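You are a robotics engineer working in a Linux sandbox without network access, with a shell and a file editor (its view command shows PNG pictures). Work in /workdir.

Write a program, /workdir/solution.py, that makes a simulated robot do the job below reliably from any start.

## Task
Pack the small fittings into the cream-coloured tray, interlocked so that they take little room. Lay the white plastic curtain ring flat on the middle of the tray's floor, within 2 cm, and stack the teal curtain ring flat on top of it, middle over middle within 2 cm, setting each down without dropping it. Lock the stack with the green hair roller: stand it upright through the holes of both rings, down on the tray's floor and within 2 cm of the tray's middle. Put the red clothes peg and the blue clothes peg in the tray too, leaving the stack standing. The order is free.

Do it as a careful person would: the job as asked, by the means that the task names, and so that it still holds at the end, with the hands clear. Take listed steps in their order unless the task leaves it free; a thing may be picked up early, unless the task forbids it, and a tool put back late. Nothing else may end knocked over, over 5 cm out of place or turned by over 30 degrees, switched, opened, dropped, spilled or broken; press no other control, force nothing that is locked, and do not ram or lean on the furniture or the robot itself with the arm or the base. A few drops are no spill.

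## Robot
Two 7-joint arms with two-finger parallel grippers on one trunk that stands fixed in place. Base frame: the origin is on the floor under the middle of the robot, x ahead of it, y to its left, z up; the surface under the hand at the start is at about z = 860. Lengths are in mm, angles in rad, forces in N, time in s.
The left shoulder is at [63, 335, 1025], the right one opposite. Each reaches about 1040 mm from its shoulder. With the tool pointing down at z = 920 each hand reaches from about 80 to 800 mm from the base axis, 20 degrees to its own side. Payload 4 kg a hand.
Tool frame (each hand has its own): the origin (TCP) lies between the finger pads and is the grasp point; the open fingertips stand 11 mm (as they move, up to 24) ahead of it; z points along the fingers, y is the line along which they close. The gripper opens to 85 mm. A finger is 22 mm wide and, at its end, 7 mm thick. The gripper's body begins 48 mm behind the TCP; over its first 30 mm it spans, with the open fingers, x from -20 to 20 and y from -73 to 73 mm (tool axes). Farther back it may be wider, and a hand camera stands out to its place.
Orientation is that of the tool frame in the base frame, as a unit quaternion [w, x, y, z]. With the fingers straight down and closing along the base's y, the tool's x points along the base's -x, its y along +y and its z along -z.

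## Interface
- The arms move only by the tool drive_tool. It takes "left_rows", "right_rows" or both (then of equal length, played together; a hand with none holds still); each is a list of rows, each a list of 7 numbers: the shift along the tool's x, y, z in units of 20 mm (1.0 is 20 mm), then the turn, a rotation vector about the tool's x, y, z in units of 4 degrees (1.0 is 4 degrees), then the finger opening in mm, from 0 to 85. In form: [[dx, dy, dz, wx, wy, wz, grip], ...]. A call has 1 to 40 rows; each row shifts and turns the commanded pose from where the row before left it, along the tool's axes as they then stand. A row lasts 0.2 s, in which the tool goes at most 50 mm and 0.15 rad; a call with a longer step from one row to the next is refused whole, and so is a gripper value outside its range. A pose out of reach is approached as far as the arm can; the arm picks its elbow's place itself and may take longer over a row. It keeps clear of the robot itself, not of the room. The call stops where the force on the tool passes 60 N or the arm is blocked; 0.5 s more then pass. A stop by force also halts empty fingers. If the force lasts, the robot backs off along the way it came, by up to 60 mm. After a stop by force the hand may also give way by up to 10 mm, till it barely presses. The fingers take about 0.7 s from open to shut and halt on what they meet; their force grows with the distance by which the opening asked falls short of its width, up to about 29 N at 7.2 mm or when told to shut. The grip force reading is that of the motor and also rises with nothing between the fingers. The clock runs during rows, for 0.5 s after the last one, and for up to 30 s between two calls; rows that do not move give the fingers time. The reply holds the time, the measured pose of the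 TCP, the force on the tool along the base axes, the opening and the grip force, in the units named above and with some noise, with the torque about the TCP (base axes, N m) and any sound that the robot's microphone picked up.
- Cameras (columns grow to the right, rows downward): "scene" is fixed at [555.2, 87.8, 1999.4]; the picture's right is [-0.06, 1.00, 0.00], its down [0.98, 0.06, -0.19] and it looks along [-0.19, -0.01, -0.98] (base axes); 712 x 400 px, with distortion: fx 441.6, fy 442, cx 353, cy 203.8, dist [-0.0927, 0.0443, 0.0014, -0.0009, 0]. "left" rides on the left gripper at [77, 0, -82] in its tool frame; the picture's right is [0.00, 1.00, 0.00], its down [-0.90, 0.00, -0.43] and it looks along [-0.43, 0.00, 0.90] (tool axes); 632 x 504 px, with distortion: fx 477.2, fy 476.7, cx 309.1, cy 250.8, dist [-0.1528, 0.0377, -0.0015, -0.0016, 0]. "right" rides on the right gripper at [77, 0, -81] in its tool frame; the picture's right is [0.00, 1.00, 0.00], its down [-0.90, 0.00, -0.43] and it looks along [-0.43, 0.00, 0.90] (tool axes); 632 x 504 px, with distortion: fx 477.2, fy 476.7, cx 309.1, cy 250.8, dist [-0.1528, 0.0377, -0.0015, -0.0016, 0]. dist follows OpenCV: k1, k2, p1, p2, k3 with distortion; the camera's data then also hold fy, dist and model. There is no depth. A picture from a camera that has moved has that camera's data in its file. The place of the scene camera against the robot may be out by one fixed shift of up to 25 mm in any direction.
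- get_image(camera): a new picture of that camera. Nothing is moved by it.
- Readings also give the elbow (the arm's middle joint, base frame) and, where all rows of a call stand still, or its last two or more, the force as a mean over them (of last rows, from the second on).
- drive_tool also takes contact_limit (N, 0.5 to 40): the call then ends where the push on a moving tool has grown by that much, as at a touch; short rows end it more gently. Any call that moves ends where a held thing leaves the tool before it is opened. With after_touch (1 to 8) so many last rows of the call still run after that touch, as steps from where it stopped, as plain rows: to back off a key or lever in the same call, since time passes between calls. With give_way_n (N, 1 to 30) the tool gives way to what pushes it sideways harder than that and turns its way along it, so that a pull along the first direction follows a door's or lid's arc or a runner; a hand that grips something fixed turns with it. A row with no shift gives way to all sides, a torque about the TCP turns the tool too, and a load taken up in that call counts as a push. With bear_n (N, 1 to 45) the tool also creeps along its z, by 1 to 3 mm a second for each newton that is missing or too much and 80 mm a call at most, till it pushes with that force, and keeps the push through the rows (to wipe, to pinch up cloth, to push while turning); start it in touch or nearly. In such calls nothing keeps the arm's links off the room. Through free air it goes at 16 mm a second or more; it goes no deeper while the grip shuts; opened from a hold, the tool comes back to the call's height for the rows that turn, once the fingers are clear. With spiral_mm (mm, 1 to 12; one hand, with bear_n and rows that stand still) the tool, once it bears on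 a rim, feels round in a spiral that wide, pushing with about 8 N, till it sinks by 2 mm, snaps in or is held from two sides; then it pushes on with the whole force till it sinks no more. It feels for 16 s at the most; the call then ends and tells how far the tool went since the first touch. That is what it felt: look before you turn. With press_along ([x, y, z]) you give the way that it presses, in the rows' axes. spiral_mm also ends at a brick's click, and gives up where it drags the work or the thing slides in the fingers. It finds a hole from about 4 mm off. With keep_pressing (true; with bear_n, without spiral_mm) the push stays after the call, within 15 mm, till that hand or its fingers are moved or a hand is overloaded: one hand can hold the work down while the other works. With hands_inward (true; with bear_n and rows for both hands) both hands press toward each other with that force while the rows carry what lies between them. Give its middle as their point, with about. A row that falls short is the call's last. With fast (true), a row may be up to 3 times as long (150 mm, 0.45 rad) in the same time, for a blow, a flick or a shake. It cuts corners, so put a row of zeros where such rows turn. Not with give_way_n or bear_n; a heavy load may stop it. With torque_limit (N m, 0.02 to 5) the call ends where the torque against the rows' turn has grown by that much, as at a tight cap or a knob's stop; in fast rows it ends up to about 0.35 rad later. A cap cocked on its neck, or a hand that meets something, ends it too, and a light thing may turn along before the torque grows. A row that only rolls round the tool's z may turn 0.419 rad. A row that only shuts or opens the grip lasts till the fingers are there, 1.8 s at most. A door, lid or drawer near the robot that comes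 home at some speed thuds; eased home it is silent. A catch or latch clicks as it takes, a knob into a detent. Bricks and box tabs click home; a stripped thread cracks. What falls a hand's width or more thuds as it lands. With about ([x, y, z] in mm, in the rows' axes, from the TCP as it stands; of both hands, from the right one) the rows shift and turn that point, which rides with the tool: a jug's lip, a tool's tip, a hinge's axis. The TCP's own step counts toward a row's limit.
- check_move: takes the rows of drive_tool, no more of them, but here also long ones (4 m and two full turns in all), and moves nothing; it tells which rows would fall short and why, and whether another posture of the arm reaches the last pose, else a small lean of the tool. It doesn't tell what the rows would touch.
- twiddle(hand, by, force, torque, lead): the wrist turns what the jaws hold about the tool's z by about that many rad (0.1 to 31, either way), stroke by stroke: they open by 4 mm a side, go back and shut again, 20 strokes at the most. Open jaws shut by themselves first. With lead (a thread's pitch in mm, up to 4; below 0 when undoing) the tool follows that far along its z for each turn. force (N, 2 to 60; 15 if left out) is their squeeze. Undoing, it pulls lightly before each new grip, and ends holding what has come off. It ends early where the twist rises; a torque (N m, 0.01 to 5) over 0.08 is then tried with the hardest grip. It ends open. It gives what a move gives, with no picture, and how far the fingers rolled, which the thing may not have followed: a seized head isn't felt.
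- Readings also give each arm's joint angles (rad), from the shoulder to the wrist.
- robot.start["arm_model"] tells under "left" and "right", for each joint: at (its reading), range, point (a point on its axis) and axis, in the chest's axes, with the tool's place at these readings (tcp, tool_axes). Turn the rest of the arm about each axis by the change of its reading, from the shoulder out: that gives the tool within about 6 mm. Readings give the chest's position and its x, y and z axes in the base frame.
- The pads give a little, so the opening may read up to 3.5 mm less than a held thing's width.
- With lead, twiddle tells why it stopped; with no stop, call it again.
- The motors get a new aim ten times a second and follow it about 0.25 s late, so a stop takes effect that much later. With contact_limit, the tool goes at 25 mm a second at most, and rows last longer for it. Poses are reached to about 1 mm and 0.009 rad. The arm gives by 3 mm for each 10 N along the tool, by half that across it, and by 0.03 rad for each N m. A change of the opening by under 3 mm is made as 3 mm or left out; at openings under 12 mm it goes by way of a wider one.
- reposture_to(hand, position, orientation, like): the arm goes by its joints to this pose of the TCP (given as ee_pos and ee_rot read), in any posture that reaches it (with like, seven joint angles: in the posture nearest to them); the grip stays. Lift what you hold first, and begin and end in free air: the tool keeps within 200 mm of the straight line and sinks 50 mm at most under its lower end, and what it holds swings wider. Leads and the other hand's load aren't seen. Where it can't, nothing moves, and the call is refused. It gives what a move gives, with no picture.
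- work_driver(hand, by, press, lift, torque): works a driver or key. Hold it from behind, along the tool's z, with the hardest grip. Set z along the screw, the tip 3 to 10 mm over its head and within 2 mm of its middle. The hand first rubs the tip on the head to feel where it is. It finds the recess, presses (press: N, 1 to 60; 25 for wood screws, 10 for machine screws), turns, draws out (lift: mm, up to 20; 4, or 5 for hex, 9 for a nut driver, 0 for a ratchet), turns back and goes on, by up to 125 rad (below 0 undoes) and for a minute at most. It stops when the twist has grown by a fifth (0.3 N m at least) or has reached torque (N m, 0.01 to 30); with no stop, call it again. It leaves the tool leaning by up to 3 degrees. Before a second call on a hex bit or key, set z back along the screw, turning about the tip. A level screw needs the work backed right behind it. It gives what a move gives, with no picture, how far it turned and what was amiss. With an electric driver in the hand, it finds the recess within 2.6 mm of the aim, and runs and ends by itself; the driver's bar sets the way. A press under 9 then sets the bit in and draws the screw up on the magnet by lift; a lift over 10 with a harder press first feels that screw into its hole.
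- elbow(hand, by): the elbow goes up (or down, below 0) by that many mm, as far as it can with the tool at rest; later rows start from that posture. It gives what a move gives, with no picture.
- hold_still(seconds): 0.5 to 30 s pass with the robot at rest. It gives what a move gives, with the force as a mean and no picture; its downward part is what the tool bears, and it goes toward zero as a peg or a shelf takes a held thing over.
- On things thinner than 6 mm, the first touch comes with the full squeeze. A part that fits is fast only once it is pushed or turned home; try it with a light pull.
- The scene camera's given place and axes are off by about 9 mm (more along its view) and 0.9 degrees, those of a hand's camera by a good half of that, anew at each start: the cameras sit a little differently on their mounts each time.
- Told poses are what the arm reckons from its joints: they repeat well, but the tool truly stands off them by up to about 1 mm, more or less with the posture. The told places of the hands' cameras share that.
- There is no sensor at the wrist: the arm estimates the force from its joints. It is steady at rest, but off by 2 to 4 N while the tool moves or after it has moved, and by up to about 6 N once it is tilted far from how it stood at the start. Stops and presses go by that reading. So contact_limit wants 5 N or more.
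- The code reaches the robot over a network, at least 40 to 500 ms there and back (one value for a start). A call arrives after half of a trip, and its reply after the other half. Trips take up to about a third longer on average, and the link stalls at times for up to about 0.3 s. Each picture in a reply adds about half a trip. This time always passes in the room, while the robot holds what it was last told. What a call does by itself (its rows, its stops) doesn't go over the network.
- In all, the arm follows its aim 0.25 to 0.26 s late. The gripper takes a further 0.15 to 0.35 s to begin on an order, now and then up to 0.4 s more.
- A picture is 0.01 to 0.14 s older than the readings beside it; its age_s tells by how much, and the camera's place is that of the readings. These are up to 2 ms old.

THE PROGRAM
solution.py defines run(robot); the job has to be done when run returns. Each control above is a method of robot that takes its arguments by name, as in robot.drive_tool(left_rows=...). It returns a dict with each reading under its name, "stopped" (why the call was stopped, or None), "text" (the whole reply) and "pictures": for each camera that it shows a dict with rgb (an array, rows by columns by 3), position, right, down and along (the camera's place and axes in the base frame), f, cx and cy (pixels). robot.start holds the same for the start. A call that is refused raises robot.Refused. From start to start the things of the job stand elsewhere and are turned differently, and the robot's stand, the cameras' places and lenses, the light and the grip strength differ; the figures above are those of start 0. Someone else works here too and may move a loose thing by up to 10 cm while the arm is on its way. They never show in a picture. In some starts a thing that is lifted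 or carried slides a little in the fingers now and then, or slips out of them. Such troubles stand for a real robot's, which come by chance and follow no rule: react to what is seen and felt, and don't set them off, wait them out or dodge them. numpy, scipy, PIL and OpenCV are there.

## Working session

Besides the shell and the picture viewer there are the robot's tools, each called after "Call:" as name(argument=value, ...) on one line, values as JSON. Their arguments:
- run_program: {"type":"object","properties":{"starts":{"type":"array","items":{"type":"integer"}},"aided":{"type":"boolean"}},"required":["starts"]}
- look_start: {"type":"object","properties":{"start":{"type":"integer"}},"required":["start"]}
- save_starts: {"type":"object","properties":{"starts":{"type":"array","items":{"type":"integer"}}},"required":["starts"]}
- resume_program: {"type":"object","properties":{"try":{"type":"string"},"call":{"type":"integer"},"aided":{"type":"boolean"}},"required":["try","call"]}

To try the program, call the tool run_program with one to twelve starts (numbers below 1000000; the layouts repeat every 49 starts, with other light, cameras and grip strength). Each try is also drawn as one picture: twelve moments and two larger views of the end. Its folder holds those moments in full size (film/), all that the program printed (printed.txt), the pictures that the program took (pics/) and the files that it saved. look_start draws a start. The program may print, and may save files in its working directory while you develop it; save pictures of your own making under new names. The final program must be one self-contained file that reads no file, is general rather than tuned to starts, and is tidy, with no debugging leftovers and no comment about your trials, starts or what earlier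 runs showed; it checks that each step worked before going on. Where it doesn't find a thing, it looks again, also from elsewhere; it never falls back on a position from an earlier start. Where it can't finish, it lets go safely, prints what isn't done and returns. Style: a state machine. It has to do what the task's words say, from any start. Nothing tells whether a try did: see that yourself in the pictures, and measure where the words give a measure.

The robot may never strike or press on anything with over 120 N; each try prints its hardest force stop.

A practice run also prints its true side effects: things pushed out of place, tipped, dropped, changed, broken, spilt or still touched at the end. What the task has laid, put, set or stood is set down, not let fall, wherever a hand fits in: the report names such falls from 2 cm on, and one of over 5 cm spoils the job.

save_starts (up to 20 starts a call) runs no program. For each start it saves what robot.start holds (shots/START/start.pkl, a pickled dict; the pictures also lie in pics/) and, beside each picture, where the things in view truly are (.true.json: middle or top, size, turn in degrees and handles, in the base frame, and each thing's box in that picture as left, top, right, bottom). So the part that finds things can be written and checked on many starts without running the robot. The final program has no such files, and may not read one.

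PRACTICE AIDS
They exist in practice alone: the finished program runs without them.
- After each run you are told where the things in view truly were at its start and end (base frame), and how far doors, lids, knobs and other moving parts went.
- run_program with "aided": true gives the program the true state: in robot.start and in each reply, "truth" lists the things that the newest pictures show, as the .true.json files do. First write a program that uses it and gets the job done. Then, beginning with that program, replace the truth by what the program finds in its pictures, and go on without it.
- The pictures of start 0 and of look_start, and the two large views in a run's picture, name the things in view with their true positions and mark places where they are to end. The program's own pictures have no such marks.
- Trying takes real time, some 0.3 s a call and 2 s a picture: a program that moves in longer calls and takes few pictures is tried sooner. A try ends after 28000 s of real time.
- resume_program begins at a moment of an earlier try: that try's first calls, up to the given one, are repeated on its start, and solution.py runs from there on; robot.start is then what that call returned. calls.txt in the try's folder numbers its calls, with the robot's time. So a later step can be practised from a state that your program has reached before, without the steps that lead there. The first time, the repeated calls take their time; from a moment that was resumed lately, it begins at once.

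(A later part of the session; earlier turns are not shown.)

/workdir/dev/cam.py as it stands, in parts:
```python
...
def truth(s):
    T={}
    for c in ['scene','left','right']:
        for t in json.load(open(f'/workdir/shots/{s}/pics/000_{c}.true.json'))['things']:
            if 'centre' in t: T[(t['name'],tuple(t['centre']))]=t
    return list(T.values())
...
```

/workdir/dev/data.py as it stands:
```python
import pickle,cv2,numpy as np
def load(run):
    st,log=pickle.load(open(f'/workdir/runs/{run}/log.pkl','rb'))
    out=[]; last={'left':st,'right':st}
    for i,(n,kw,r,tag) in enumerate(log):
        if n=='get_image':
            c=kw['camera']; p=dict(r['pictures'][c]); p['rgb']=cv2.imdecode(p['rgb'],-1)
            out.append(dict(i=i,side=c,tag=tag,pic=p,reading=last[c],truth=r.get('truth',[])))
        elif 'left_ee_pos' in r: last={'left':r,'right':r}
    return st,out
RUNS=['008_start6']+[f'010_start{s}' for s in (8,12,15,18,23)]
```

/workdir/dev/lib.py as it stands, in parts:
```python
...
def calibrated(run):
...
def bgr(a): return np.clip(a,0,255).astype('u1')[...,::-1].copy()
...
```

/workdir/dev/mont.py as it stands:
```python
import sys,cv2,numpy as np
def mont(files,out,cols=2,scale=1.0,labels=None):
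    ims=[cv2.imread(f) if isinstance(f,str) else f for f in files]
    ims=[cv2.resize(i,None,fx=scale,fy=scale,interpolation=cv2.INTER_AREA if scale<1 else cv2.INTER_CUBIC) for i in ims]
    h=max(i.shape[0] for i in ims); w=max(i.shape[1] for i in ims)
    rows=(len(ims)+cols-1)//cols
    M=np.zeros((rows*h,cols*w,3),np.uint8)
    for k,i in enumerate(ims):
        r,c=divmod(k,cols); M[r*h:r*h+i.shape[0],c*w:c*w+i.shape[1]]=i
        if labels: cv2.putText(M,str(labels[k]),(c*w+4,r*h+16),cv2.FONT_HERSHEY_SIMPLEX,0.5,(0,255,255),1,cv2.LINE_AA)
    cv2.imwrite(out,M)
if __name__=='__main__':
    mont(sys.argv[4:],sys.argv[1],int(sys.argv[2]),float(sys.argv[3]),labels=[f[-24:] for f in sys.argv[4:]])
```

```bash
cd /workdir && cat src/70_job.py; cat dev/rec.py dev/build.sh dev/lib.py dev/py
```

```text
# ---------------------------------------------------------------- the job

ORDER = (RED, BLUE, WHITE, TEAL, ROLLER)
PEG_PLACE = 56.0              # from the tray's middle toward its ends
SURVEYS = ([(360, 380, 90), (440, 380, 90), (480, 300, 180), (430, 60, 90), (480, 230, 15)],
           [(300, 120, 180), (300, 400, 150), (540, 400, 60), (540, 90, 0), (450, 200, 270)])
MOST_TRIES, MOST_TROUBLES = 7, 14


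class State(Enum):
    UNFOLD = auto()
    SURVEY = auto()
    CHOOSE = auto()
    INSPECT = auto()
    GRASP = auto()
    PLACE = auto()
    SQUARE = auto()
    INSERT = auto()
    CHECK = auto()
    RECOVER = auto()
    FINISH = auto()
    DONE = auto()


class Packer:
    """The state machine: each state is the method of its name, and returns the next state."""

    def __init__(self, robot):
        self.scene = Scene()
        self.hands = [Hand(robot, side, self.scene) for side in ("left", "right")]
        self.hand = self.hands[0]
        self.name = None                    # the thing in work
        self.held = None                    # its grasp, as it was made
        self.felt = []                      # headings and widths of the grips on the roller
        self.failed = []                    # grasps that did not work
        self.squared = False
        self.tries = dict.fromkeys(ORDER, 0)
        self.surveys = self.troubles = 0

    def run(self):
        state = State.UNFOLD
        while state is not State.DONE:
            try:
                debug(state.name, self.name)
                state = getattr(self, state.name.lower())()
            except Trouble as trouble:
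                print(f"{state.name.lower()}, {self.name or 'at the outset'}: {trouble}")
                self.troubles += 1
                state = State.DONE if state is State.FINISH else \
                    State.RECOVER if self.troubles < MOST_TROUBLES else State.FINISH
        left = [name for name in ORDER if not self.packed(name)]
        print("Not done: " + ", ".join(left) if left else "Done: the stack is locked and both pegs are in the tray.")

    # What is done, and where things belong.

    def packed(self, name):
        things, tray = self.scene.things, self.scene.tray
        if tray is None or name not in things:
            return False
        thing = things[name]
        if name in PEGS:
            clear = min(gap(point, tray.at) for point in skin(thing)) > 40 or self.packed(ROLLER)
            return self.scene.in_tray(skin(thing)) and clear
        level = underside(thing) - TRAY_FLOOR
        if name == WHITE:
            return gap(thing.at, tray.at) < 12 and abs(level) < 5
        if name == TEAL:
            return self.packed(WHITE) and gap(thing.at, things[WHITE].at) < 5 and abs(level - RING_HEIGHT) < 5
        return self.packed(TEAL) and not thing.fallen and gap(thing.at, things[TEAL].at) < 5 and abs(level) < 5

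    def places(self, thing):
        """The middles and headings with which a thing can be packed."""
        tray, lift = self.scene.tray, UP * grip_of(thing).height / 2
        if thing.name in PEGS:
            return [(tray.at + lift + side * PEG_PLACE * heading(tray.yaw + 90), tray.yaw + spin)
                    for side in (1, -1) for spin in (0, 180)]
        if thing.name == WHITE:
            return [(tray.at + lift, yaw) for yaw in range(0, 360, 20)]
        below = self.scene.things[WHITE if thing.name == TEAL else TEAL]
        level = TRAY_FLOOR + (RING_HEIGHT if thing.name == TEAL else 0)
        return [(at_height(below.at, level) + lift, below.yaw + spin) for spin in range(0, 360, 60)]

    def best(self, options, obstacles, follow_up=lambda grasp: True):
        """Of (grasp, cost) pairs, the one that leaves room and suits the arm best."""
        hand, rated = self.hand, []
        for grasp, cost in options:
            if hand.reaches(grasp.pose) and hand.reaches(grasp.hover):
                room = min(self.scene.room(grasp.pose, grasp.opening, obstacles),
                           self.scene.room(grasp.hover, OPEN, obstacles))
                cost += 3 * max(10 - room, 0) + 10 * max(2 - room, 0)
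                cost += 0.02 * abs(hand.twist(grasp.pose) - hand.twist(hand.aim))
                cost += 15 * sum(gap(pose.at, grasp.pose.at) < 15 and abs(wrap(pose.yaw - grasp.pose.yaw)) < 20
                                 for pose in self.failed)
                rated.append((cost, replace(grasp, room=room)))
        rated.sort(key=lambda pair: pair[0])
        return next((grasp for _, grasp in rated if grasp.room > -5 and follow_up(grasp)), None)

    def plan_placing(self, grasp, places):
        release = grip_of(grasp.thing).width + 9
        return self.best([(replace(grasp.moved(at, yaw), opening=release), 0) for at, yaw in places],
                         self.scene.obstacles(places[0][0], but=(self.name, *RINGS)))

    def plan_grasp(self, thing):
        openings, leans = grip_of(thing).openings, LEANS + (SIDE_LEANS if thing.name in PEGS else [])
        if thing.name in PEGS:
            turns = [(replace(thing, yaw=thing.yaw + skew), spin, abs(skew))
                     for skew in (0, 15, -15) for spin in (0, 180)]
        else:
            corners = self.roller_corners(thing) if thing.name == ROLLER else [(thing.yaw, 0)]
            turns = [(replace(thing, yaw=yaw), spin, doubt) for yaw, doubt in corners for spin in range(0, 360, 60)]
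        options = [(grasp_at(turned, turned.yaw + spin, lean, opening),
                    cost + 0.5 * abs(lean[0]) + abs(lean[1]) + 0.4 * (openings[0] - opening))
                   for (turned, spin, cost), lean, opening in product(turns, leans, openings)]
        obstacles = self.scene.obstacles(thing.at, but=(thing.name,))
        hand = self.hand

        def can_go_on(grasp):
            ways_out = (hand.inside(grasp.hover, z) for z in (grasp.hover.at[2], CRUISE))
            return all(hand.clear_way(grasp.hover, way, OPEN, obstacles, min(grasp.room - 1, 8)) for way in ways_out) \
                and self.plan_placing(grasp, self.places(thing))

        grasp = self.best(options, obstacles, can_go_on)
        if grasp is None:
            raise Trouble("no grasp leaves room for the hand")
        return grasp

    def roller_corners(self, roller):
        """The roller is six-sided to the touch: the headings of its corners that fit the widths felt."""
        corners = roller.yaw + np.arange(8) * 360 / ROLLER_FACETS
        misfits = np.zeros(len(corners))
        for age, (spin, width) in enumerate(reversed(self.felt)):
            off_flat = np.abs(wrap(roller.yaw + spin - corners, 60))
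            misfits += 0.7 ** age * (28 * np.cos(np.radians(30 - off_flat)) - width) ** 2
        return [(corners[i], 40 * (misfits[i] - misfits.min())) for i in np.argsort(misfits)[:3]]

    def use_hand_for(self, *points):
        """Take the hand that has the shortest reach to make, and put the other out of its way."""
        def stretch(hand):
            reaches = [gap(point, hand.shoulder) for point in points]
            return max(reaches) + 0.3 * reaches[0]
        self.hand, other = sorted(self.hands, key=stretch)
        other.park()

    def note(self, views, middle, names):
        """Renew the named things from a scan, and forget those that are no longer where it looked."""
        things = self.scene.things
        for name in names:
            if seen := self.scene.identify(views, name, middle, 170):
                things[name] = seen
            elif name in things and gap(things[name].at, middle) < 100:
                del things[name]

    # The states.

    def unfold(self):
        for hand in self.hands:
            hand.unfold()
            hand.park()
        return State.SURVEY

    def survey(self):
        """Look over the whole table for what is missing, each time from other places."""
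        scene, views = self.scene, []
        if self.surveys >= 6:
            return State.FINISH
        self.surveys += 1
        for hand in self.hands:
            hand.park()
        for self.hand in self.hands:
            hand, own = self.hand, []
            first_posts = self.surveys % 2 or scene.wall is None
            for post in SURVEYS[0 if first_posts else 1]:
                hand.go(hand.post(*post))
                hand.straighten()
                own.append(hand.look())
            hand.park()
            if not hand.calibrated:
                hand.calibrate(own)
            if scene.wall is None and hand.side == "right":
                scene.wall = find_wall(*own[:2])
            views += own
        scene.tray = find_tray(views, (420, 0), 430) or scene.tray
        for name in ORDER:
            if name not in scene.things and (found := scene.sightings(views, name)):
                scene.things[name] = found[0]
        debug("wall", scene.wall, scene.tray, *scene.things.values())
        return State.SURVEY if scene.tray is None or scene.wall is None else State.CHECK

    def check(self):
        """See where the tray stands now and what lies in it."""
        scene = self.scene
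        if gap(scene.tray.at, self.hand.shoulder) > 560 or not self.name:
            self.use_hand_for(scene.tray.at)
        views = []
        for variant in range(3):
            aimed = scene.tray.at
            views = self.hand.scan(aimed, variant)
            tray = find_tray(views, aimed, 260)
            scene.tray = tray or scene.tray
            if tray and gap(tray.at, aimed) < 25 and tray.score > 0.7:
                break
        if tray is None:
            return State.SURVEY
        white = scene.things.get(WHITE)
        self.note(views, tray.at, ORDER)
        teal = scene.things.get(TEAL)
        if white and teal and scene.in_tray(teal.at) and underside(teal) > TRAY_FLOOR + RING_HEIGHT / 2:
            scene.things.setdefault(WHITE, replace(white, at=at_height(teal.at, white.at[2])))
        scene.map_clutter(views, tray.at)
        debug("tray", tray, *(t for t in scene.things.values() if scene.in_tray(t.at)))
        return State.CHOOSE

    def choose(self):
        for self.name in ORDER:
            if self.packed(self.name) or self.name in PEGS and self.tries[self.name] >= MOST_TRIES:
                continue
            if self.name not in self.scene.things:
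                return State.SURVEY
            if self.name == ROLLER and not self.squared:
                return State.SQUARE
            self.tries[self.name] += 1
            return State.INSPECT if self.tries[self.name] <= MOST_TRIES else State.FINISH
        return State.FINISH

    def inspect(self):
        """Look at the thing and at what stands round it."""
        scene = self.scene
        for _ in range(3):
            aimed = scene.things[self.name].at
            self.use_hand_for(aimed, scene.tray.at)
            views = self.hand.scan(aimed, self.tries[self.name] - 1)
            self.note(views, aimed, [self.name])
            if self.name not in scene.things:
                return State.SURVEY
            if gap(scene.things[self.name].at, aimed) < 30:
                scene.map_clutter(views, aimed)
                self.felt = []
                return State.GRASP
        raise Trouble("it is somewhere else at each look")

    def hover_over(self):
        """Come over the thing and measure it there, till the grasp planned stands; None if it is gone."""
        hand, things = self.hand, self.scene.things
        grasp = self.plan_grasp(things[self.name])
        for _ in range(4):
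            hand.shift(grasp.hover)
            before, view = things[self.name], hand.look()
            found = [thing for thing in spot(view, self.name, before.at, 70, underside(before))
                     if gap(thing.at, before.at) < 15]
            seen = found and (found[0] if self.name in PEGS else measure([view], found[0]))
            if not seen:
                return None
            if self.name == ROLLER:
                seen = replace(seen, yaw=before.yaw + wrap(seen.yaw - before.yaw, 360 / ROLLER_FACETS))
            things[self.name] = seen
            last, grasp = grasp, self.plan_grasp(seen)
            if gap(last.pose.at, grasp.pose.at) < 8 and abs(wrap(last.pose.yaw - grasp.pose.yaw)) < 10:
                break
        hand.shift(grasp.hover) if gap(hand.aim.at, grasp.hover.at) > 8 else None
        return grasp

    def grasp(self):
        hand, things = self.hand, self.scene.things
        thing = things[self.name]
        things[self.name] = replace(thing, at=thing.at + UP * self.to_level(thing))
        grasp = self.hover_over()
        if grasp is None:
            return State.CHOOSE
        debug("grasp", grasp)
        hand.go(grasp.hover, grip=grasp.opening)
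        hand.set_grip(grasp.opening)
        self.failed.append(grasp.pose)
        if hand.feel_down(grasp.pose, 5.0) and hand.aim.at[2] > grasp.pose.at[2] + 2.5:
            raise Trouble("the fingers met something on the way down")
        width, wanted = hand.set_grip(0), grip_of(grasp.thing).width
        debug("width", width)
        if self.name == ROLLER and wanted + 0.6 < width < 29 and len(self.felt) < 6:
            self.felt.append((grasp.pose.yaw - things[ROLLER].yaw, width))
            self.failed.pop()
            self.let_go(grasp)
            return State.GRASP
        if not wanted - 3 < width < wanted + (3 if self.name in PEGS else 1):
            self.let_go(grasp)
            raise Trouble(f"the grip reads {width:.1f} mm, not {wanted:.1f}")
        self.failed.pop()
        tool = hand.pose
        across = tool.axes[:, 1]
        centred = grasp.thing.at + at_height(across, 0) * ((tool.at - grasp.pose.at) @ across)
        self.held = replace(grasp, thing=replace(grasp.thing, at=centred), pose=replace(grasp.pose, at=tool.at))
        del things[self.name]
        if self.name == ROLLER:
            debug("ref", self.roller_in_hand())
        hand.go(self.held.hover, step=15.0)
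        self.keep_holding()
        return State.INSERT if self.name == ROLLER else State.PLACE

    def to_level(self, thing):
        """How far the thing's measured height is from the nearest on which things can lie here."""
        ground = self.scene.ground(thing.at)
        off = min((ground + step - underside(thing) for step in (0, RING_HEIGHT, 2 * RING_HEIGHT)), key=abs)
        return off if abs(off) < 5 or underside(thing) < ground else 0.0

    def keep_holding(self):
        if self.hand.width < grip_of(self.held.thing).width - 6:
            raise Trouble("it is no longer in the hand")

    def let_go(self, grasp):
        hand = self.hand
        hand.set_grip(grasp.opening)
        self.held = None
        hand.go(hand.aim.raised_to(max(grasp.hover.at[2], hand.aim.at[2] + 30)), step=15.0)

    def set_down(self, placing):
        """Lower the held thing till it bears, and only then open."""
        hand, pose = self.hand, placing.pose
        touched = hand.feel_down(pose.shifted(UP * 6), 5.0)
        if not touched:
            hand.settle(pose.shifted(UP * 4), 0.6)
            touched = hand.go(hand.aim.shifted(-UP * 9), step=1.5, touch=TOUCH)
        high = hand.pose.at[2] - pose.at[2]
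        debug("set down", touched, round(high, 1), hand.width)
        if high > (18 if self.name in PEGS else 9):
            raise Trouble("it came to rest too high")
        self.keep_holding()
        self.scene.things[self.name] = placing.thing
        self.let_go(placing)

    def bring_over_tray(self):
        placing = self.plan_placing(self.held, self.places(self.held.thing))
        if placing is None:
            raise Trouble("there is no room to set it down")
        debug("placing", placing)
        self.hand.carry(placing.hover)
        self.keep_holding()
        return placing

    def aim_at_ring(self, name, placing):
        """Measure the ring that the held thing goes onto, and aim at it."""
        ring, view = self.scene.things[name], self.hand.look()
        seen = measure([view], replace(ring, at=ring.at + UP * self.to_level(ring)))
        if seen is None:
            raise Trouble(f"the {name} is not where it was")
        seen = replace(seen, yaw=ring.yaw + wrap(seen.yaw - ring.yaw, 360 / RING_FACETS))
        self.scene.things[name] = seen
        debug("aim", seen.at - ring.at, seen.yaw - ring.yaw)
        return placing.moved(at_height(seen.at, placing.thing.at[2]),
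                             placing.thing.yaw + wrap(seen.yaw - placing.thing.yaw, 60))

    def place(self):
        placing = self.bring_over_tray()
        if self.name == TEAL:
            placing = self.aim_at_ring(WHITE, placing)
            self.hand.go(placing.hover)
        self.squared = self.squared and self.name in PEGS
        self.set_down(placing)
        return State.CHECK

    def square(self):
        """Pinch both rings at once across each pair of flats, so that their holes line up."""
        scene = self.scene
        teal = scene.things[TEAL]
        stack = replace(teal, at=at_height(teal.at, TRAY_FLOOR + RING_HEIGHT / 2))
        obstacles = scene.obstacles(stack.at, but=RINGS)
        self.squared = True
        for spin in (0, 60, 120):
            pinch = self.best([(grasp_at(stack, stack.yaw + spin + half_turn, lean, 56), 0.5 * abs(lean[0]))
                               for half_turn, lean in product((0, 180), LEANS)], obstacles)
            if pinch is None or pinch.room < 0:
                continue
            self.hand.shift(pinch.hover)
            self.hand.set_grip(pinch.opening)
            if self.hand.feel_down(pinch.pose, 5.0) and self.hand.aim.at[2] > pinch.pose.at[2] + 2.5:
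                raise Trouble("the fingers met something beside the stack")
            debug("pinch", self.hand.set_grip(0), self.hand.pose.at - pinch.pose.at, pinch.room)
            self.let_go(pinch)
        return State.CHECK

    def roller_in_hand(self):
        """The foot's middle and the roller's axes in the tool's frame, as the camera sees them now."""
        view, held = self.hand.look(), self.held
        foot = (held.thing.at - UP * ROLLER_HEIGHT / 2 - held.pose.at) @ held.pose.axes
        tool = view.tool
        found = locate_held_roller(view, tool.at + tool.axes @ foot, tool.axes @ held.pose.axes.T)
        if found is None:
            raise Trouble("the roller can't be made out in the hand")
        seen, axes = (found[0] - tool.at) @ tool.axes, tool.axes.T @ found[1]
        debug("foot", seen - foot, np.degrees(np.arcsin((held.pose.axes @ axes)[:2, 2] @ heading(held.pose.yaw)[:2])))
        return seen, axes

    def insert(self):
        """Feel the roller down through both holes, trying beside the aim where it stands on a ring."""
        hand = self.hand
        placing = self.bring_over_tray()
        hand.go(placing.hover.shifted(-70 * heading(placing.pose.yaw + 90)))
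        foot, _ = self.roller_in_hand()
        hand.go(placing.hover, placing.pose.shifted(UP * 45))
        placing = self.aim_at_ring(TEAL, placing)
        pose = placing.pose
        pose = replace(pose, at=at_height(placing.thing.at, TRAY_FLOOR) - pose.axes @ foot)
        level = 2 * RING_HEIGHT
        for attempt in range(20):
            beside = 0.4 * np.sqrt(attempt) * heading(137.5 * attempt)
            hand.settle(pose.shifted(beside + UP * (level + 2)))
            debug("try", attempt, beside, hand.pose.at - pose.at)
            hand.feel_down(hand.aim.raised_to(pose.at[2] - 5), 1.5)
            level = hand.pose.at[2] - pose.at[2]
            debug("level", hand.pose.at - pose.at)
            if level < 4:
                self.scene.things[ROLLER] = placing.thing
                self.let_go(placing)
                return State.CHECK
            hand.go(hand.aim.shifted(UP * 3))
        raise Trouble("it does not go through the rings")

    def recover(self):
        """Put back what is still held, get the hand clear and look again."""
        hand, held = self.hand, self.held
        if held and hand.width > grip_of(held.thing).width - 6:
            hand.go(hand.aim.raised_to(max(held.hover.at[2], hand.aim.at[2])), step=15.0)
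            hand.carry(held.hover)
            self.set_down(replace(held, opening=grip_of(held.thing).openings[-1]))
        elif held:
            self.scene.things[self.name] = replace(held.thing, at=at_height(hand.aim.at, held.thing.at[2]))
            self.held = None
        return State.CHECK if self.scene.tray and self.scene.wall else State.SURVEY

    def finish(self):
        for hand in self.hands:
            hand.park()
        return State.DONE


def run(robot):
    Packer(robot).run()


import pickle as _pickle
_run = run
class _Recorder:
    def __init__(self, robot):
        self._r = robot; self.start = robot.start; self.Refused = robot.Refused; self.log = []
    def __getattr__(self, name):
        def call(**kw):
            try: reply = getattr(self._r, name)(**kw)
            except self.Refused as e:
                self.log.append((name, kw, {"refused": str(e), "pictures": {}}, globals().get("TAG"))); raise
            slim = {k: v for k, v in reply.items() if k not in ("pictures", "text")}
            if name != "get_image": slim.pop("truth", None); slim["tail"] = reply["text"][-260:]
            slim["pictures"] = {c: {k: (v if k != "rgb" else cv2.imencode(".png", v)[1]) for k, v in p.items()} for c, p in reply.get("pictures", {}).items()}
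            self.log.append((name, kw, slim, globals().get("TAG")))
            return reply
        return call
def run(robot):
    rec = _Recorder(robot); _REC.append(rec)
    try: _run(rec)
    finally:
        start = {k: v for k, v in robot.start.items() if k != "pictures"}
        _pickle.dump((start, rec.log), open("log.pkl", "wb"))
np.set_printoptions(precision=1, suppress=True)
def _short(x):
    if isinstance(x, Thing): return f"<{x.name} {x.at} y{x.yaw:.0f} s{x.score:.2f}{' fallen' if x.fallen else ''}>"
    if isinstance(x, Pose): return f"({x.at} y{wrap(x.yaw):.0f} p{x.pitch:.0f} r{x.roll:.0f})"
    if isinstance(x, Grasp): return f"{_short(x.thing)} {_short(x.pose)} o{x.opening:.0f} room{x.room:.0f}"
    if isinstance(x, float): return f"{x:.2f}"
    if isinstance(x, tuple): return ""
    return str(x)
_DEBUG = []; _REC = []
def debug(*a):
    global TAG
    if isinstance(a[0], str) and a[0].isupper(): TAG = a
    _DEBUG.append(f"[{len(_REC[0].log) if _REC else 0}] " + " ".join(map(_short, a)))
    if _REC: open("debug.txt", "w").write("\n".join(_DEBUG) + "\n")
#!/bin/bash
cd /workdir; cat src/*.py > solution.py
[ "$1" = rec ] && cat dev/rec.py >> solution.py
[ -n "$2" ] && cat "$2" >> solution.py
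python3 -m py_compile solution.py && wc -l solution.py
import glob,sys,time,pickle
sys.path.insert(0,'/workdir/dev')
for _f in sorted(glob.glob('/workdir/src/*.py')): exec(compile(open(_f).read(),_f,'exec'))
from data import load,RUNS
from mont import mont
def tool(r,side):
    w,x,y,z=r[side+'_ee_rot']; return Pose.of(r[side+'_ee_pos'],Rotation.from_quat([x,y,z,w]).as_matrix())
def view(d,mount=np.zeros(6),col=np.ones(3,'f4')): return View(d['pic'],tool(d['reading'],d['side']),d['reading'][d['side']+'_width'],mount,col)
def calibrated(run):
    import os
    st,o=load(run); f=f'/workdir/runs/{run}/cal.pkl'
    if not os.path.exists(f):
        C={}
        for side in ('left','right'):
            V=[view(d) for d in o if d['side']==side][:4 if run<'011' else 5]
            C[side]=(find_mount(V)[0],find_table_colour(V))
        pickle.dump(C,open(f,'wb'))
    C=pickle.load(open(f,'rb'))
    for d in o: d['view']=view(d,*C[d['side']])
    return o
def show(c): return bgr(255*np.clip(c*[.7,.56,.42],0,1)**.8)
def bgr(a): return np.clip(a,0,255).astype('u1')[...,::-1].copy()
np.set_printoptions(precision=2,suppress=True,linewidth=170)
def debug(*a): pass

from replay import replay
def cloud_picture(v,pts,middle,half=200):
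    sh=Sheet(middle,half,1.0); im,ok=v.colours(sh.points(860)); im=show(im*(.6+.4*ok[...,None]))
    pts=pts[np.argsort(pts[:,2])]; c=np.rint(sh.cells(pts)).astype(int)
    for (i,j),z in zip(c,pts[:,2]): cv2.circle(im,(int(j),int(i)),1,cv2.applyColorMap(np.uint8([[np.clip((z-860)*2.55,0,255)]]),cv2.COLORMAP_JET)[0,0].tolist(),-1)
    return im
def raw(v,gamma=.75): return bgr(255*(np.maximum(v.rgb-8,0)/255)**gamma)
#!/bin/bash
PYTHONPATH=/workdir/dev:$PYTHONPATH exec python3 "$@"
```

```bash
cd /workdir && cat runs/011_start0/debug.txt; cat runs/011_start0/printed.txt; cat dev/replay.py dev/data.py dev/cam.py dev/lg.py
```

```text
[0] UNFOLD None
[8] SURVEY None
[35] wall -638.00 <tray [398.4  18.8 864. ] y80 s1.00> <red peg [ 504.1 -423.6  867. ] y-50 s0.62> <blue peg [ 438.3 -194.9  867. ] y-64 s0.63> <white ring [ 526.6 -153.1  866. ] y0 s0.55> <teal ring [591.  364.2 866. ] y0 s0.73> <hair roller [482.  563.2 891. ] y0 s1.86>
[35] CHECK None
[43] tray <tray [398.   19.3 864. ] y80 s1.00>
[43] CHOOSE None
[43] INSPECT red peg
[53] GRASP red peg
[55] grasp <red peg [ 504.4 -424.4  867. ] y-50 s0.65> ([ 512.8 -434.4  887.3] y-50 p0 r0) o30 room84
[59] width 12.00
[60] PLACE red peg
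[60] placing <red peg [453.1   9.8 870. ] y260 s0.65> ([451.   -2.7 890.9] y-100 p0 r0) o22 room5
[64] set down True 0.90 12.00
[66] CHECK red peg
[73] tray <tray [399.3  18.4 864. ] y80 s1.00> <red peg [454.5  10.8 871. ] y-100 s0.46>
[73] CHOOSE red peg
[73] INSPECT blue peg
[80] GRASP blue peg
[82] grasp <blue peg [ 438.1 -195.1  867. ] y-64 s0.64> ([ 443.8 -206.8  887.3] y-64 p0 r0) o30 room42
[86] width 12.00
[87] PLACE blue peg
[87] placing <blue peg [454.5   8.8 870. ] y260 s0.64> ([452.3  -3.7 891. ] y-100 p0 r0) o22 room-3
[90] set down True 12.80 12.00
[92] CHECK blue peg
[99] tray <tray [399.4  18.4 864. ] y80 s1.00> <blue peg [458.3   3.4 871. ] y-100 s0.55>
[99] CHOOSE blue peg
[99] SURVEY red peg
[134] wall -638.00 <tray [399.   19.6 864. ] y80 s0.81> <white ring [ 526.6 -153.1  866. ] y0 s0.55> <teal ring [591.  364.2 866. ] y0 s0.73> <hair roller [482.  563.2 891. ] y0 s1.86> <blue peg [458.3   3.4 871. ] y-100 s0.55> <red peg [686.8 562.  867. ] y90 s0.10>
[134] CHECK red peg
[142] tray <tray [399.4  17.8 864. ] y80 s1.00> <blue peg [462.7   8.1 871. ] y-99 s0.37>
[142] CHOOSE red peg
[142] INSPECT red peg
[152] GRASP red peg
[152] RECOVER red peg
[152] CHECK red peg
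[160] tray <tray [397.8  19.3 864. ] y80 s1.00> <blue peg [460.8  10.7 871. ] y-99 s0.31>
[160] CHOOSE red peg
[160] INSPECT red peg
[170] GRASP red peg
[170] RECOVER red peg
[170] CHECK red peg
[178] tray <tray [398.3  19.9 864. ] y80 s1.00> <blue peg [457.9   5.7 871. ] y-99 s0.50>
[178] CHOOSE red peg
[178] INSPECT red peg
[186] GRASP red peg
[186] RECOVER red peg
[186] CHECK red peg
[194] tray <tray [398.3  20.2 864. ] y80 s1.00> <blue peg [457.9   6.  871. ] y-99 s0.51>
[194] CHOOSE red peg
[194] INSPECT red peg
[202] GRASP red peg
[202] RECOVER red peg
[202] CHECK red peg
[210] tray <tray [397.5  19.5 864. ] y80 s1.00> <blue peg [460.6  10.8 871. ] y-99 s0.31>
[210] CHOOSE red peg
[210] INSPECT red peg
[220] GRASP red peg
[220] RECOVER red peg
[220] CHECK red peg
[228] tray <tray [398.4  20.1 864. ] y80 s1.00> <blue peg [458.    5.9 871. ] y-99 s0.50>
[228] CHOOSE red peg
[228] INSPECT red peg
[236] GRASP red peg
[236] RECOVER red peg
[236] CHECK red peg
[244] tray <tray [397.7  19.5 864. ] y80 s1.00> <blue peg [460.9  10.7 871. ] y-99 s0.37>
[244] CHOOSE red peg
[244] INSPECT white ring
[254] GRASP white ring
[256] grasp <white ring [ 526.9 -151.9  866. ] y275 s0.53> ([ 526.9 -151.9  883.3] y-25 p0 r0) o64 room38
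[260] width 46.80
[261] PLACE white ring
[261] placing <white ring [397.7  19.5 870. ] y240 s0.53> ([397.4  20.  887. ] y-60 p0 r0) o56 room16
[265] set down True 0.10 46.80
[267] CHECK white ring
[274] tray <tray [399.5  17.9 864. ] y80 s1.00> <blue peg [461.5   5.4 871. ] y-100 s0.41> <white ring [398.3  20.4 869.5] y239 s0.58>
[274] CHOOSE white ring
[274] INSPECT teal ring
[284] GRASP teal ring
[289] grasp <teal ring [591.6 364.4 866. ] y170 s0.77> ([590.5 367.3 884.9] y-70 p-10 r0) o56 room10
[293] width 46.80
[294] PLACE teal ring
[294] placing <teal ring [398.3  20.4 882. ] y479 s0.77> ([400.2  23.6 901.1] y-121 p-10 r0) o56 room17
[296] aim [-1.4  0.4  0.5] 1.34
[301] set down True 0.10 46.80
[303] CHECK teal ring
[311] tray <tray [398.8  19.6 864. ] y80 s1.00> <blue peg [452.8   6.6 871. ] y-101 s0.46> <teal ring [394.4  21.  880.6] y119 s0.73> <white ring [394.4  21.  870. ] y240 s0.58>
[311] CHOOSE teal ring
[311] SQUARE hair roller
[315] pinch 46.80 [ 0.9 -0.6 -0.6] 8.39
[321] pinch 46.80 [ 0.6 -0.4 -1. ] 16.03
[327] pinch 46.80 [ 0.7 -0.3 -0.9] 9.47
[329] CHECK hair roller
[336] tray <tray [399.1  19.8 864. ] y80 s1.00> <blue peg [453.    6.6 871. ] y-101 s0.49> <teal ring [393.2  21.7 879.3] y119 s0.74> <white ring [393.2  21.7 870. ] y240 s0.58>
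[336] CHOOSE hair roller
[336] INSPECT hair roller
[344] GRASP hair roller
[346] grasp <hair roller [483.6 563.6 891. ] y34 s1.63> ([483.6 563.6 923.9] y-86 p0 r0) o42 room5
[350] width 26.80
[352] GRASP hair roller
[354] grasp <hair roller [482.9 563.6 891. ] y169 s1.82> ([482.9 563.6 923.9] y-71 p0 r0) o42 room6
[358] width 24.40
[359] held 0.05 0.26 -0.89 0.36
[359] RECOVER hair roller
[364] set down True 0.30 24.40
[366] CHECK hair roller
[374] tray <tray [398.9  19.8 864. ] y80 s1.00> <blue peg [452.7   6.1 871. ] y-100 s0.48> <teal ring [394.7  23.  884. ] y119 s0.73> <white ring [394.7  23.  870. ] y240 s0.58>
[374] CHOOSE hair roller
[374] INSPECT hair roller
[381] GRASP hair roller
[385] grasp <hair roller [481.5 563.2 891. ] y34 s2.17> ([481.5 563.2 923.9] y-146 p0 r0) o42 room11
[389] width 26.80
[391] GRASP hair roller
[393] grasp <hair roller [481.1 564.  891. ] y77 s2.19> ([481.1 564.  923.9] y-163 p0 r0) o42 room11
[397] width 28.00
[399] GRASP hair roller
[401] grasp <hair roller [481.  564.7 891. ] y168 s2.21> ([481.  564.7 923.9] y-132 p0 r0) o42 room8
[405] width 24.40
[406] held 0.73 0.04 0.18 0.13
[406] RECOVER hair roller
[411] set down True -0.30 24.40
[413] CHECK hair roller
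[421] tray <tray [398.7  18.8 864. ] y80 s1.00> <blue peg [452.8  11.5 871. ] y-100 s0.41> <teal ring [393.5  22.7 880.3] y325 s0.70> <white ring [393.5  22.7 870. ] y240 s0.58>
[421] CHOOSE hair roller
[421] INSPECT hair roller
[428] GRASP hair roller
[430] grasp <hair roller [480.1 566.4 891. ] y33 s1.75> ([480.1 566.4 923.9] y93 p0 r0) o42 room11
[434] width 26.80
[436] GRASP hair roller
[440] grasp <hair roller [479.  566.5 891. ] y78 s1.83> ([479.  566.5 923.9] y78 p0 r0) o42 room10
[444] width 28.00
[446] GRASP hair roller
[448] grasp <hair roller [476.8 566.7 891. ] y167 s1.98> ([476.8 566.7 923.9] y107 p0 r0) o42 room9
[452] width 24.40
[453] held 0.20 0.28 -4.09 0.18
[453] RECOVER hair roller
[458] set down True -0.10 24.40
[460] CHECK hair roller
[468] tray <tray [398.4  19.1 864. ] y80 s1.00> <blue peg [460.8  15.5 871. ] y-100 s0.36> <teal ring [394.   22.2 882.9] y120 s0.80> <white ring [394.   22.2 870. ] y240 s0.58>
[468] CHOOSE hair roller
[468] INSPECT hair roller
[476] GRASP hair roller
[480] grasp <hair roller [476.9 565.5 891. ] y9 s1.49> ([473.4 569.8 926.2] y-51 p-20 r0) o42 room9
[484] width 27.60
[486] GRASP hair roller
[488] grasp <hair roller [476.7 565.8 891. ] y166 s1.49> ([474.2 566.4 925.4] y-14 p-10 r0) o42 room6
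[492] width 24.00
[493] held 0.07 0.33 -0.65 0.10
[493] RECOVER hair roller
[499] set down True 0.30 24.00
[501] CHECK hair roller
[509] tray <tray [398.3  20.  864. ] y80 s1.00> <blue peg [457.9   5.9 871. ] y-99 s0.50> <teal ring [393.9  21.5 880.3] y119 s0.78> <white ring [393.9  21.5 870. ] y240 s0.58>
[509] CHOOSE hair roller
[509] INSPECT hair roller
[516] GRASP hair roller
[518] grasp <hair roller [476.5 567.  891. ] y54 s2.29> ([476.5 567.  923.9] y174 p0 r0) o42 room11
[522] width 24.40
[523] held -0.00 0.70 0.16 0.40
[523] foot [-2.3 -0.7  0.7] 0.47
[523] ref 
[524] INSERT hair roller
[524] placing <hair roller [393.9  21.5 895. ] y359 s2.29> ([394.2  21.  928. ] y119 p0 r0) o33 room11
[527] held -0.01 0.62 -0.03 0.34
[527] foot [-2.4  0.3  0. ] 0.40
[529] aim [0.1 0.5 1.7] 0.55
[536] try 0 [0. 0. 0.] [-0.1 -0.6 25.4]
[538] level [ 0.1 -1.2 24. ]
[543] try 1 [-0.3  0.3  0. ] [-0.3  0.4 25.8]
[545] level [-0.5  0.4  0.3]
[547] CHECK hair roller
[554] tray <tray [398.9  18.7 864. ] y80 s1.00> <teal ring [394.5  21.4 883.1] y120 s0.35> <hair roller [394.3  21.7 895.4] y8 s2.32> <white ring [394.5  21.4 870. ] y240 s0.58>
[554] CHOOSE hair roller
[554] SURVEY blue peg
[583] wall -638.00 <tray [398.4  18.8 864. ] y80 s0.99> <red peg [684.4 558.7 866. ] y90 s0.11> <teal ring [394.5  21.4 883.1] y120 s0.35> <hair roller [394.3  21.7 895.4] y8 s2.32> <white ring [394.5  21.4 870. ] y240 s0.58> <blue peg [456.   11.5 867. ] y-99 s0.51>
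[583] CHECK blue peg
[591] tray <tray [399.2  17.6 864. ] y80 s1.00> <teal ring [395.1  20.  883.1] y119 s0.39> <hair roller [394.7  20.4 895.2] y7 s1.42> <blue peg [462.7   8.1 871. ] y-99 s0.43> <white ring [395.1  20.  870. ] y240 s0.58>
[591] CHOOSE blue peg
[591] FINISH hair roller
grasp, red peg: no grasp leaves room for the hand
grasp, red peg: no grasp leaves room for the hand
grasp, red peg: no grasp leaves room for the hand
grasp, red peg: no grasp leaves room for the hand
grasp, red peg: no grasp leaves room for the hand
grasp, red peg: no grasp leaves room for the hand
grasp, hair roller: the roller can't be made out in the hand
grasp, hair roller: the roller can't be made out in the hand
grasp, hair roller: the roller can't be made out in the hand
grasp, hair roller: the roller can't be made out in the hand
Not done: red peg
"""replay(run, upto): run the run's own (or current) code on the recorded replies; returns the packer at call `upto`."""
import pickle,cv2,types,numpy as np
class Stop(BaseException): pass
def replay(run,upto,current=False,verbose=False):
    st,log=pickle.load(open(f'/workdir/runs/{run}/log.pkl','rb'))
    if current: import lib as m
    else:
        import sys
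        m=types.ModuleType('old'); sys.modules['old']=m
        exec(open(f'/workdir/runs/{run}/solution.py').read(),m.__dict__)
    class R:
        start=st; i=0
        class Refused(Exception): pass
        def __getattr__(s,name):
            def call(**kw):
                if s.i>=min(upto,len(log)): raise Stop
                n,k,r,tag=log[s.i]
                if n!=name: print('diverged at',s.i,n,name); raise Stop
                s.i+=1
                if 'refused' in r: raise s.Refused(r['refused'])
                r=dict(r); r['pictures']={c:dict(p,rgb=cv2.imdecode(p['rgb'],-1)) for c,p in r['pictures'].items()}
                return r
            return call
    views=[]; look=m.Hand.look
    def keep(self): v=look(self); views.append((r.i-1,v)); del views[:-14]; return v
    m.Hand.look=keep
    r=R(); p=m.Packer(r)
    try: p.run()
    except Stop: pass
    m.Hand.look=look
    p.views=views; p.m=m
    return p
import pickle,cv2,numpy as np
def load(run):
    st,log=pickle.load(open(f'/workdir/runs/{run}/log.pkl','rb'))
    out=[]; last={'left':st,'right':st}
    for i,(n,kw,r,tag) in enumerate(log):
        if n=='get_image':
            c=kw['camera']; p=dict(r['pictures'][c]); p['rgb']=cv2.imdecode(p['rgb'],-1)
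            out.append(dict(i=i,side=c,tag=tag,pic=p,reading=last[c],truth=r.get('truth',[])))
        elif 'left_ee_pos' in r: last={'left':r,'right':r}
    return st,out
RUNS=['008_start6']+[f'010_start{s}' for s in (8,12,15,18,23)]
import numpy as np,cv2,json,pickle
def proj(p,X):
    X=np.asarray(X,float); R=np.array([p['right'],p['down'],p['along']]); c=(X-np.array(p['position']))@R.T
    x=c[...,0]/c[...,2];y=c[...,1]/c[...,2];k1,k2,p1,p2,k3=p['dist'];r=x*x+y*y
    g=1+k1*r+k2*r*r+k3*r**3
    return np.stack([p['f']*(x*g+2*p1*x*y+p2*(r+2*x*x))+p['cx'],p['fy']*(y*g+p1*(r+2*y*y)+2*p2*x*y)+p['cy']],-1)
def rect(p,z=860,x=(100,900),y=(-800,700),s=2.5):
    X,Y=np.meshgrid(np.arange(x[1],x[0],-s),np.arange(y[1],y[0],-s),indexing='ij')
    uv=proj(p,np.stack([X,Y,X*0+z],-1)).astype('f4')
    return cv2.remap(p['rgb'],uv[...,0],uv[...,1],cv2.INTER_LINEAR)
def truth(s):
    T={}
    for c in ['scene','left','right']:
        for t in json.load(open(f'/workdir/shots/{s}/pics/000_{c}.true.json'))['things']:
            if 'centre' in t: T[(t['name'],tuple(t['centre']))]=t
    return list(T.values())
def start(s): return pickle.load(open(f'/workdir/shots/{s}/start.pkl','rb'))
import pickle,sys,numpy as np
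from scipy.spatial.transform import Rotation as R
def yaw(q):
    w,x,y,z=q; return R.from_matrix(R.from_quat([x,y,z,w]).as_matrix()@np.diag([-1,1,-1.])).as_euler('ZYX',degrees=True).round(1)
if __name__=='__main__':
    st,log=pickle.load(open(f'/workdir/runs/{sys.argv[1]}/log.pkl','rb'))
    a,b=int(sys.argv[2]),int(sys.argv[3])
    for s in ('left','right'): print('start',s,st[s+'_ee_pos'],yaw(st[s+'_ee_rot']),st[s+'_joint angles'],st[s+'_elbow'])
    for i,(n,kw,r,tag) in list(enumerate(log))[a:b]:
        if n=='get_image': print(i,n,kw,tag); continue
        s=kw.get('hand') or ('left' if 'left_rows' in kw else 'right')
        print(i,n,s,len(kw.get(s+'_rows',[])),round(r['t'],1),np.round(r[s+'_ee_pos'],1),yaw(r[s+'_ee_rot']),np.round(r[s+'_joint angles'],2),np.round(r[s+'_elbow']),r[s+'_width'],np.round(r[s+'_contact_force'],1),r['stopped'] or '')
```

```bash
cd /workdir && ls runs/011_start0 runs/011_start0/film | head -40; cat > /tmp/s.py <<'E'
from cam import *
for s in range(30):
    T=truth(s); print(s, '; '.join(f"{t['name'][:12]} {t['centre'][0]:.0f},{t['centre'][1]:.0f}" for t in T if any(k in t['name'] for k in ('ring','roller','peg','tray'))))
print([ (t['name'],t['centre'],t.get('size')) for t in truth(0)])
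E
dev/py /tmp/s.py
```

```text
runs/011_start0:
cal.pkl
calls.txt
debug.txt
film
film.png
log.pkl
pics
printed.txt
solution.py

runs/011_start0/film:
00_0s.png
01_33s.png
02_76s.png
03_115s.png
04_164s.png
05_231s.png
06_324s.png
07_451s.png
08_622s.png
09_728s.png
10_855s.png
11_974s.png
0 curtain ring 527,-152; curtain ring 593,364; hair roller 485,563; clothes peg 500,-426; sorting tray 400,17; clothes peg 433,-196; peg jaw 441,-194; peg jaw 507,-422
1 curtain ring 422,-316; curtain ring 569,299; hair roller 336,92; clothes peg 319,-470; sorting tray 444,-173; clothes peg 442,-557; peg jaw 317,-462; peg jaw 450,-556
2 curtain ring 493,-444; curtain ring 668,207; hair roller 420,442; clothes peg 448,-327; sorting tray 397,-56; clothes peg 308,-252; peg jaw 316,-252; peg jaw 441,-332
3 curtain ring 512,-554; curtain ring 544,120; hair roller 354,-66; clothes peg 330,-333; sorting tray 509,-80; clothes peg 345,-508; peg jaw 353,-508; peg jaw 322,-335
4 curtain ring 579,22; curtain ring 516,493; hair roller 384,529; clothes peg 441,-335; sorting tray 398,-130; clothes peg 261,-289; peg jaw 437,-328; peg jaw 266,-282
5 curtain ring 370,-571; curtain ring 367,121; hair roller 518,260; clothes peg 478,-425; sorting tray 346,-69; clothes peg 281,-266; peg jaw 485,-429; peg jaw 280,-258
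6 curtain ring 318,-445; curtain ring 672,77; hair roller 280,237; clothes peg 333,-575; sorting tray 447,-45; clothes peg 402,-374; peg jaw 396,-381; peg jaw 329,-568
7 curtain ring 492,-188; curtain ring 265,357; hair roller 464,410; clothes peg 314,-380; sorting tray 366,213; clothes peg 390,-39; peg jaw 386,-46
8 curtain ring 418,-410; curtain ring 507,441; hair roller 343,389; clothes peg 607,-176; sorting tray 368,-29; clothes peg 353,-311; peg jaw 345,-307; peg jaw 605,-184
9 curtain ring 300,-302; curtain ring 295,213; hair roller 435,289; clothes peg 430,-352; sorting tray 389,-82; clothes peg 293,-244; peg jaw 293,-252
10 curtain ring 380,-277; curtain ring 264,293; hair roller 506,280; clothes peg 311,-433; sorting tray 399,-20; clothes peg 319,-288; peg jaw 327,-288; peg jaw 305,-439
11 curtain ring 310,-517; curtain ring 320,35; hair roller 294,300; clothes peg 348,-406; sorting tray 268,-134; clothes peg 421,-487; peg jaw 347,-398; peg jaw 422,-495
12 curtain ring 359,-330; curtain ring 637,167; hair roller 296,245; clothes peg 338,-126; sorting tray 305,49; clothes peg 273,-379; peg jaw 338,-118; peg jaw 275,-371
13 curtain ring 474,-473; curtain ring 469,308; hair roller 465,150; clothes peg 325,-474; sorting tray 364,-103; clothes peg 274,-333; peg jaw 274,-325; peg jaw 317,-476
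14 curtain ring 460,-156; curtain ring 468,353; hair roller 273,437; clothes peg 422,-430; sorting tray 333,95; clothes peg 321,-108; peg jaw 319,-116; peg jaw 418,-423
15 curtain ring 353,-381; curtain ring 306,426; hair roller 493,382; clothes peg 357,-291; sorting tray 364,-108; clothes peg 518,-125; peg jaw 361,-284; peg jaw 526,-127
16 curtain ring 679,-2; curtain ring 508,607; hair roller 271,471; clothes peg 591,-97; sorting tray 406,129; clothes peg 276,-165
17 curtain ring 280,-445; curtain ring 298,187; hair roller 423,301; clothes peg 439,-497; sorting tray 404,-148; clothes peg 302,-349; peg jaw 304,-357; peg jaw 439,-505
18 curtain ring 222,-343; curtain ring 430,312; hair roller 262,319; clothes peg 360,-416; sorting tray 264,-110; clothes peg 440,-284; peg jaw 352,-414; peg jaw 436,-291
19 curtain ring 478,-448; curtain ring 457,436; hair roller 360,318; clothes peg 547,-272; sorting tray 520,62; clothes peg 457,-190; peg jaw 452,-183; peg jaw 555,-272
20 curtain ring 404,-93; curtain ring 695,488; hair roller 269,207; clothes peg 267,-161; sorting tray 427,106; clothes peg 315,-84; peg jaw 309,-90; peg jaw 274,-166
21 curtain ring 393,-245; curtain ring 517,195; hair roller 470,348; clothes peg 473,-402; sorting tray 327,64; clothes peg 327,-346; peg jaw 319,-346; peg jaw 465,-399
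22 curtain ring 263,-336; curtain ring 331,498; hair roller 457,461; clothes peg 273,-74; sorting tray 364,90; clothes peg 361,-253; peg jaw 365,-246; peg jaw 271,-66
23 curtain ring 316,-418; curtain ring 578,65; hair roller 526,193; clothes peg 473,-494; sorting tray 432,-177; clothes peg 385,-552; peg jaw 385,-560; peg jaw 469,-501
24 curtain ring 488,-173; curtain ring 503,267; hair roller 351,197; clothes peg 367,-400; sorting tray 433,-23; clothes peg 335,-276; peg jaw 342,-272; peg jaw 374,-396
25 curtain ring 704,-294; curtain ring 461,325; hair roller 516,159; clothes peg 361,-518; sorting tray 373,50; clothes peg 544,-337; peg jaw 542,-345; peg jaw 355,-524
26 curtain ring 316,-476; curtain ring 563,40; hair roller 315,181; clothes peg 459,-527; sorting tray 352,21; clothes peg 290,-356; peg jaw 455,-535; peg jaw 284,-362
27 curtain ring 345,-293; curtain ring 513,144; hair roller 262,117; clothes peg 267,-586; sorting tray 394,-26; clothes peg 323,-402; peg jaw 330,-406; peg jaw 274,-590
28 curtain ring 291,-341; curtain ring 394,413; hair roller 347,199; clothes peg 423,-494; sorting tray 328,11; clothes peg 566,-157; peg jaw 564,-149; peg jaw 415,-496
29 curtain ring 259,-289; curtain ring 377,200; hair roller 330,297; clothes peg 209,-375; sorting tray 425,17; clothes peg 383,-319; peg jaw 390,-324; peg jaw 216,-370
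[('curtain ring', [527.0, -152.0, 866.0], [54.0, 47.0, 12.0]), ('curtain ring', [593.0, 364.0, 866.0], [54.0, 47.0, 12.0]), ('hair roller', [485.0, 563.0, 891.0], [28.0, 24.0, 62.0]), ('clothes peg', [500.0, -426.0, 866.0], [72.0, 8.0, 12.0]), ('sorting tray', [400.0, 17.0, 882.0], [170.0, 200.0, 45.0]), ('clothes peg', [433.0, -196.0, 866.0], [72.0, 8.0, 12.0]), ('peg jaw', [441.0, -194.0, 866.0], None), ('bath sponge', [630.0, -250.0, 876.0], None), ('peg jaw', [507.0, -422.0, 866.0], None), ('wax tin', [670.0, 250.0, 895.0], [86.0, 86.0, 70.0])]
```

View /workdir/start0/pics/000_scene.png

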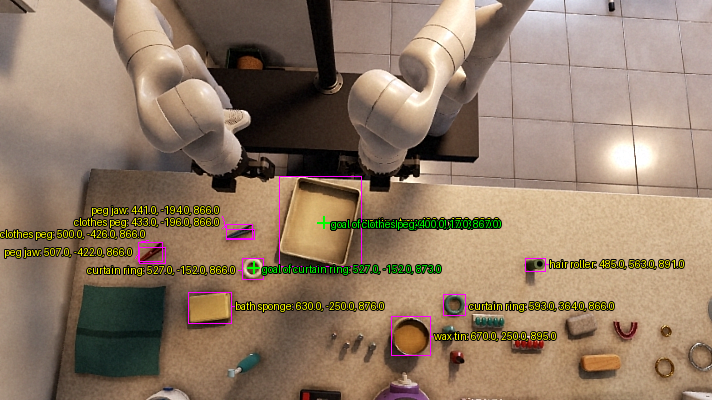

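```bash
cd /workdir && cat > /tmp/h.py <<'E'
from lib import *
o=calibrated('011_start0')
D={d['i']:d for d in o}
ims=[]
for i in (358,405,452,492,522,526):
    v=D[i]['view']
    im=bgr(255*np.clip(np.log(v.rgb/8)/np.log(200/8),0,1))[230:504,200:420]
    ims.append(cv2.resize(im,None,fx=2,fy=2,interpolation=cv2.INTER_CUBIC))
mont(ims,'view/a.png',3,1)
E
dev/py /tmp/h.py; cat dev/mont.py
```

```text
import sys,cv2,numpy as np
def mont(files,out,cols=2,scale=1.0,labels=None):
    ims=[cv2.imread(f) if isinstance(f,str) else f for f in files]
    ims=[cv2.resize(i,None,fx=scale,fy=scale,interpolation=cv2.INTER_AREA if scale<1 else cv2.INTER_CUBIC) for i in ims]
    h=max(i.shape[0] for i in ims); w=max(i.shape[1] for i in ims)
    rows=(len(ims)+cols-1)//cols
    M=np.zeros((rows*h,cols*w,3),np.uint8)
    for k,i in enumerate(ims):
        r,c=divmod(k,cols); M[r*h:r*h+i.shape[0],c*w:c*w+i.shape[1]]=i
        if labels: cv2.putText(M,str(labels[k]),(c*w+4,r*h+16),cv2.FONT_HERSHEY_SIMPLEX,0.5,(0,255,255),1,cv2.LINE_AA)
    cv2.imwrite(out,M)
if __name__=='__main__':
    mont(sys.argv[4:],sys.argv[1],int(sys.argv[2]),float(sys.argv[3]),labels=[f[-24:] for f in sys.argv[4:]])
```

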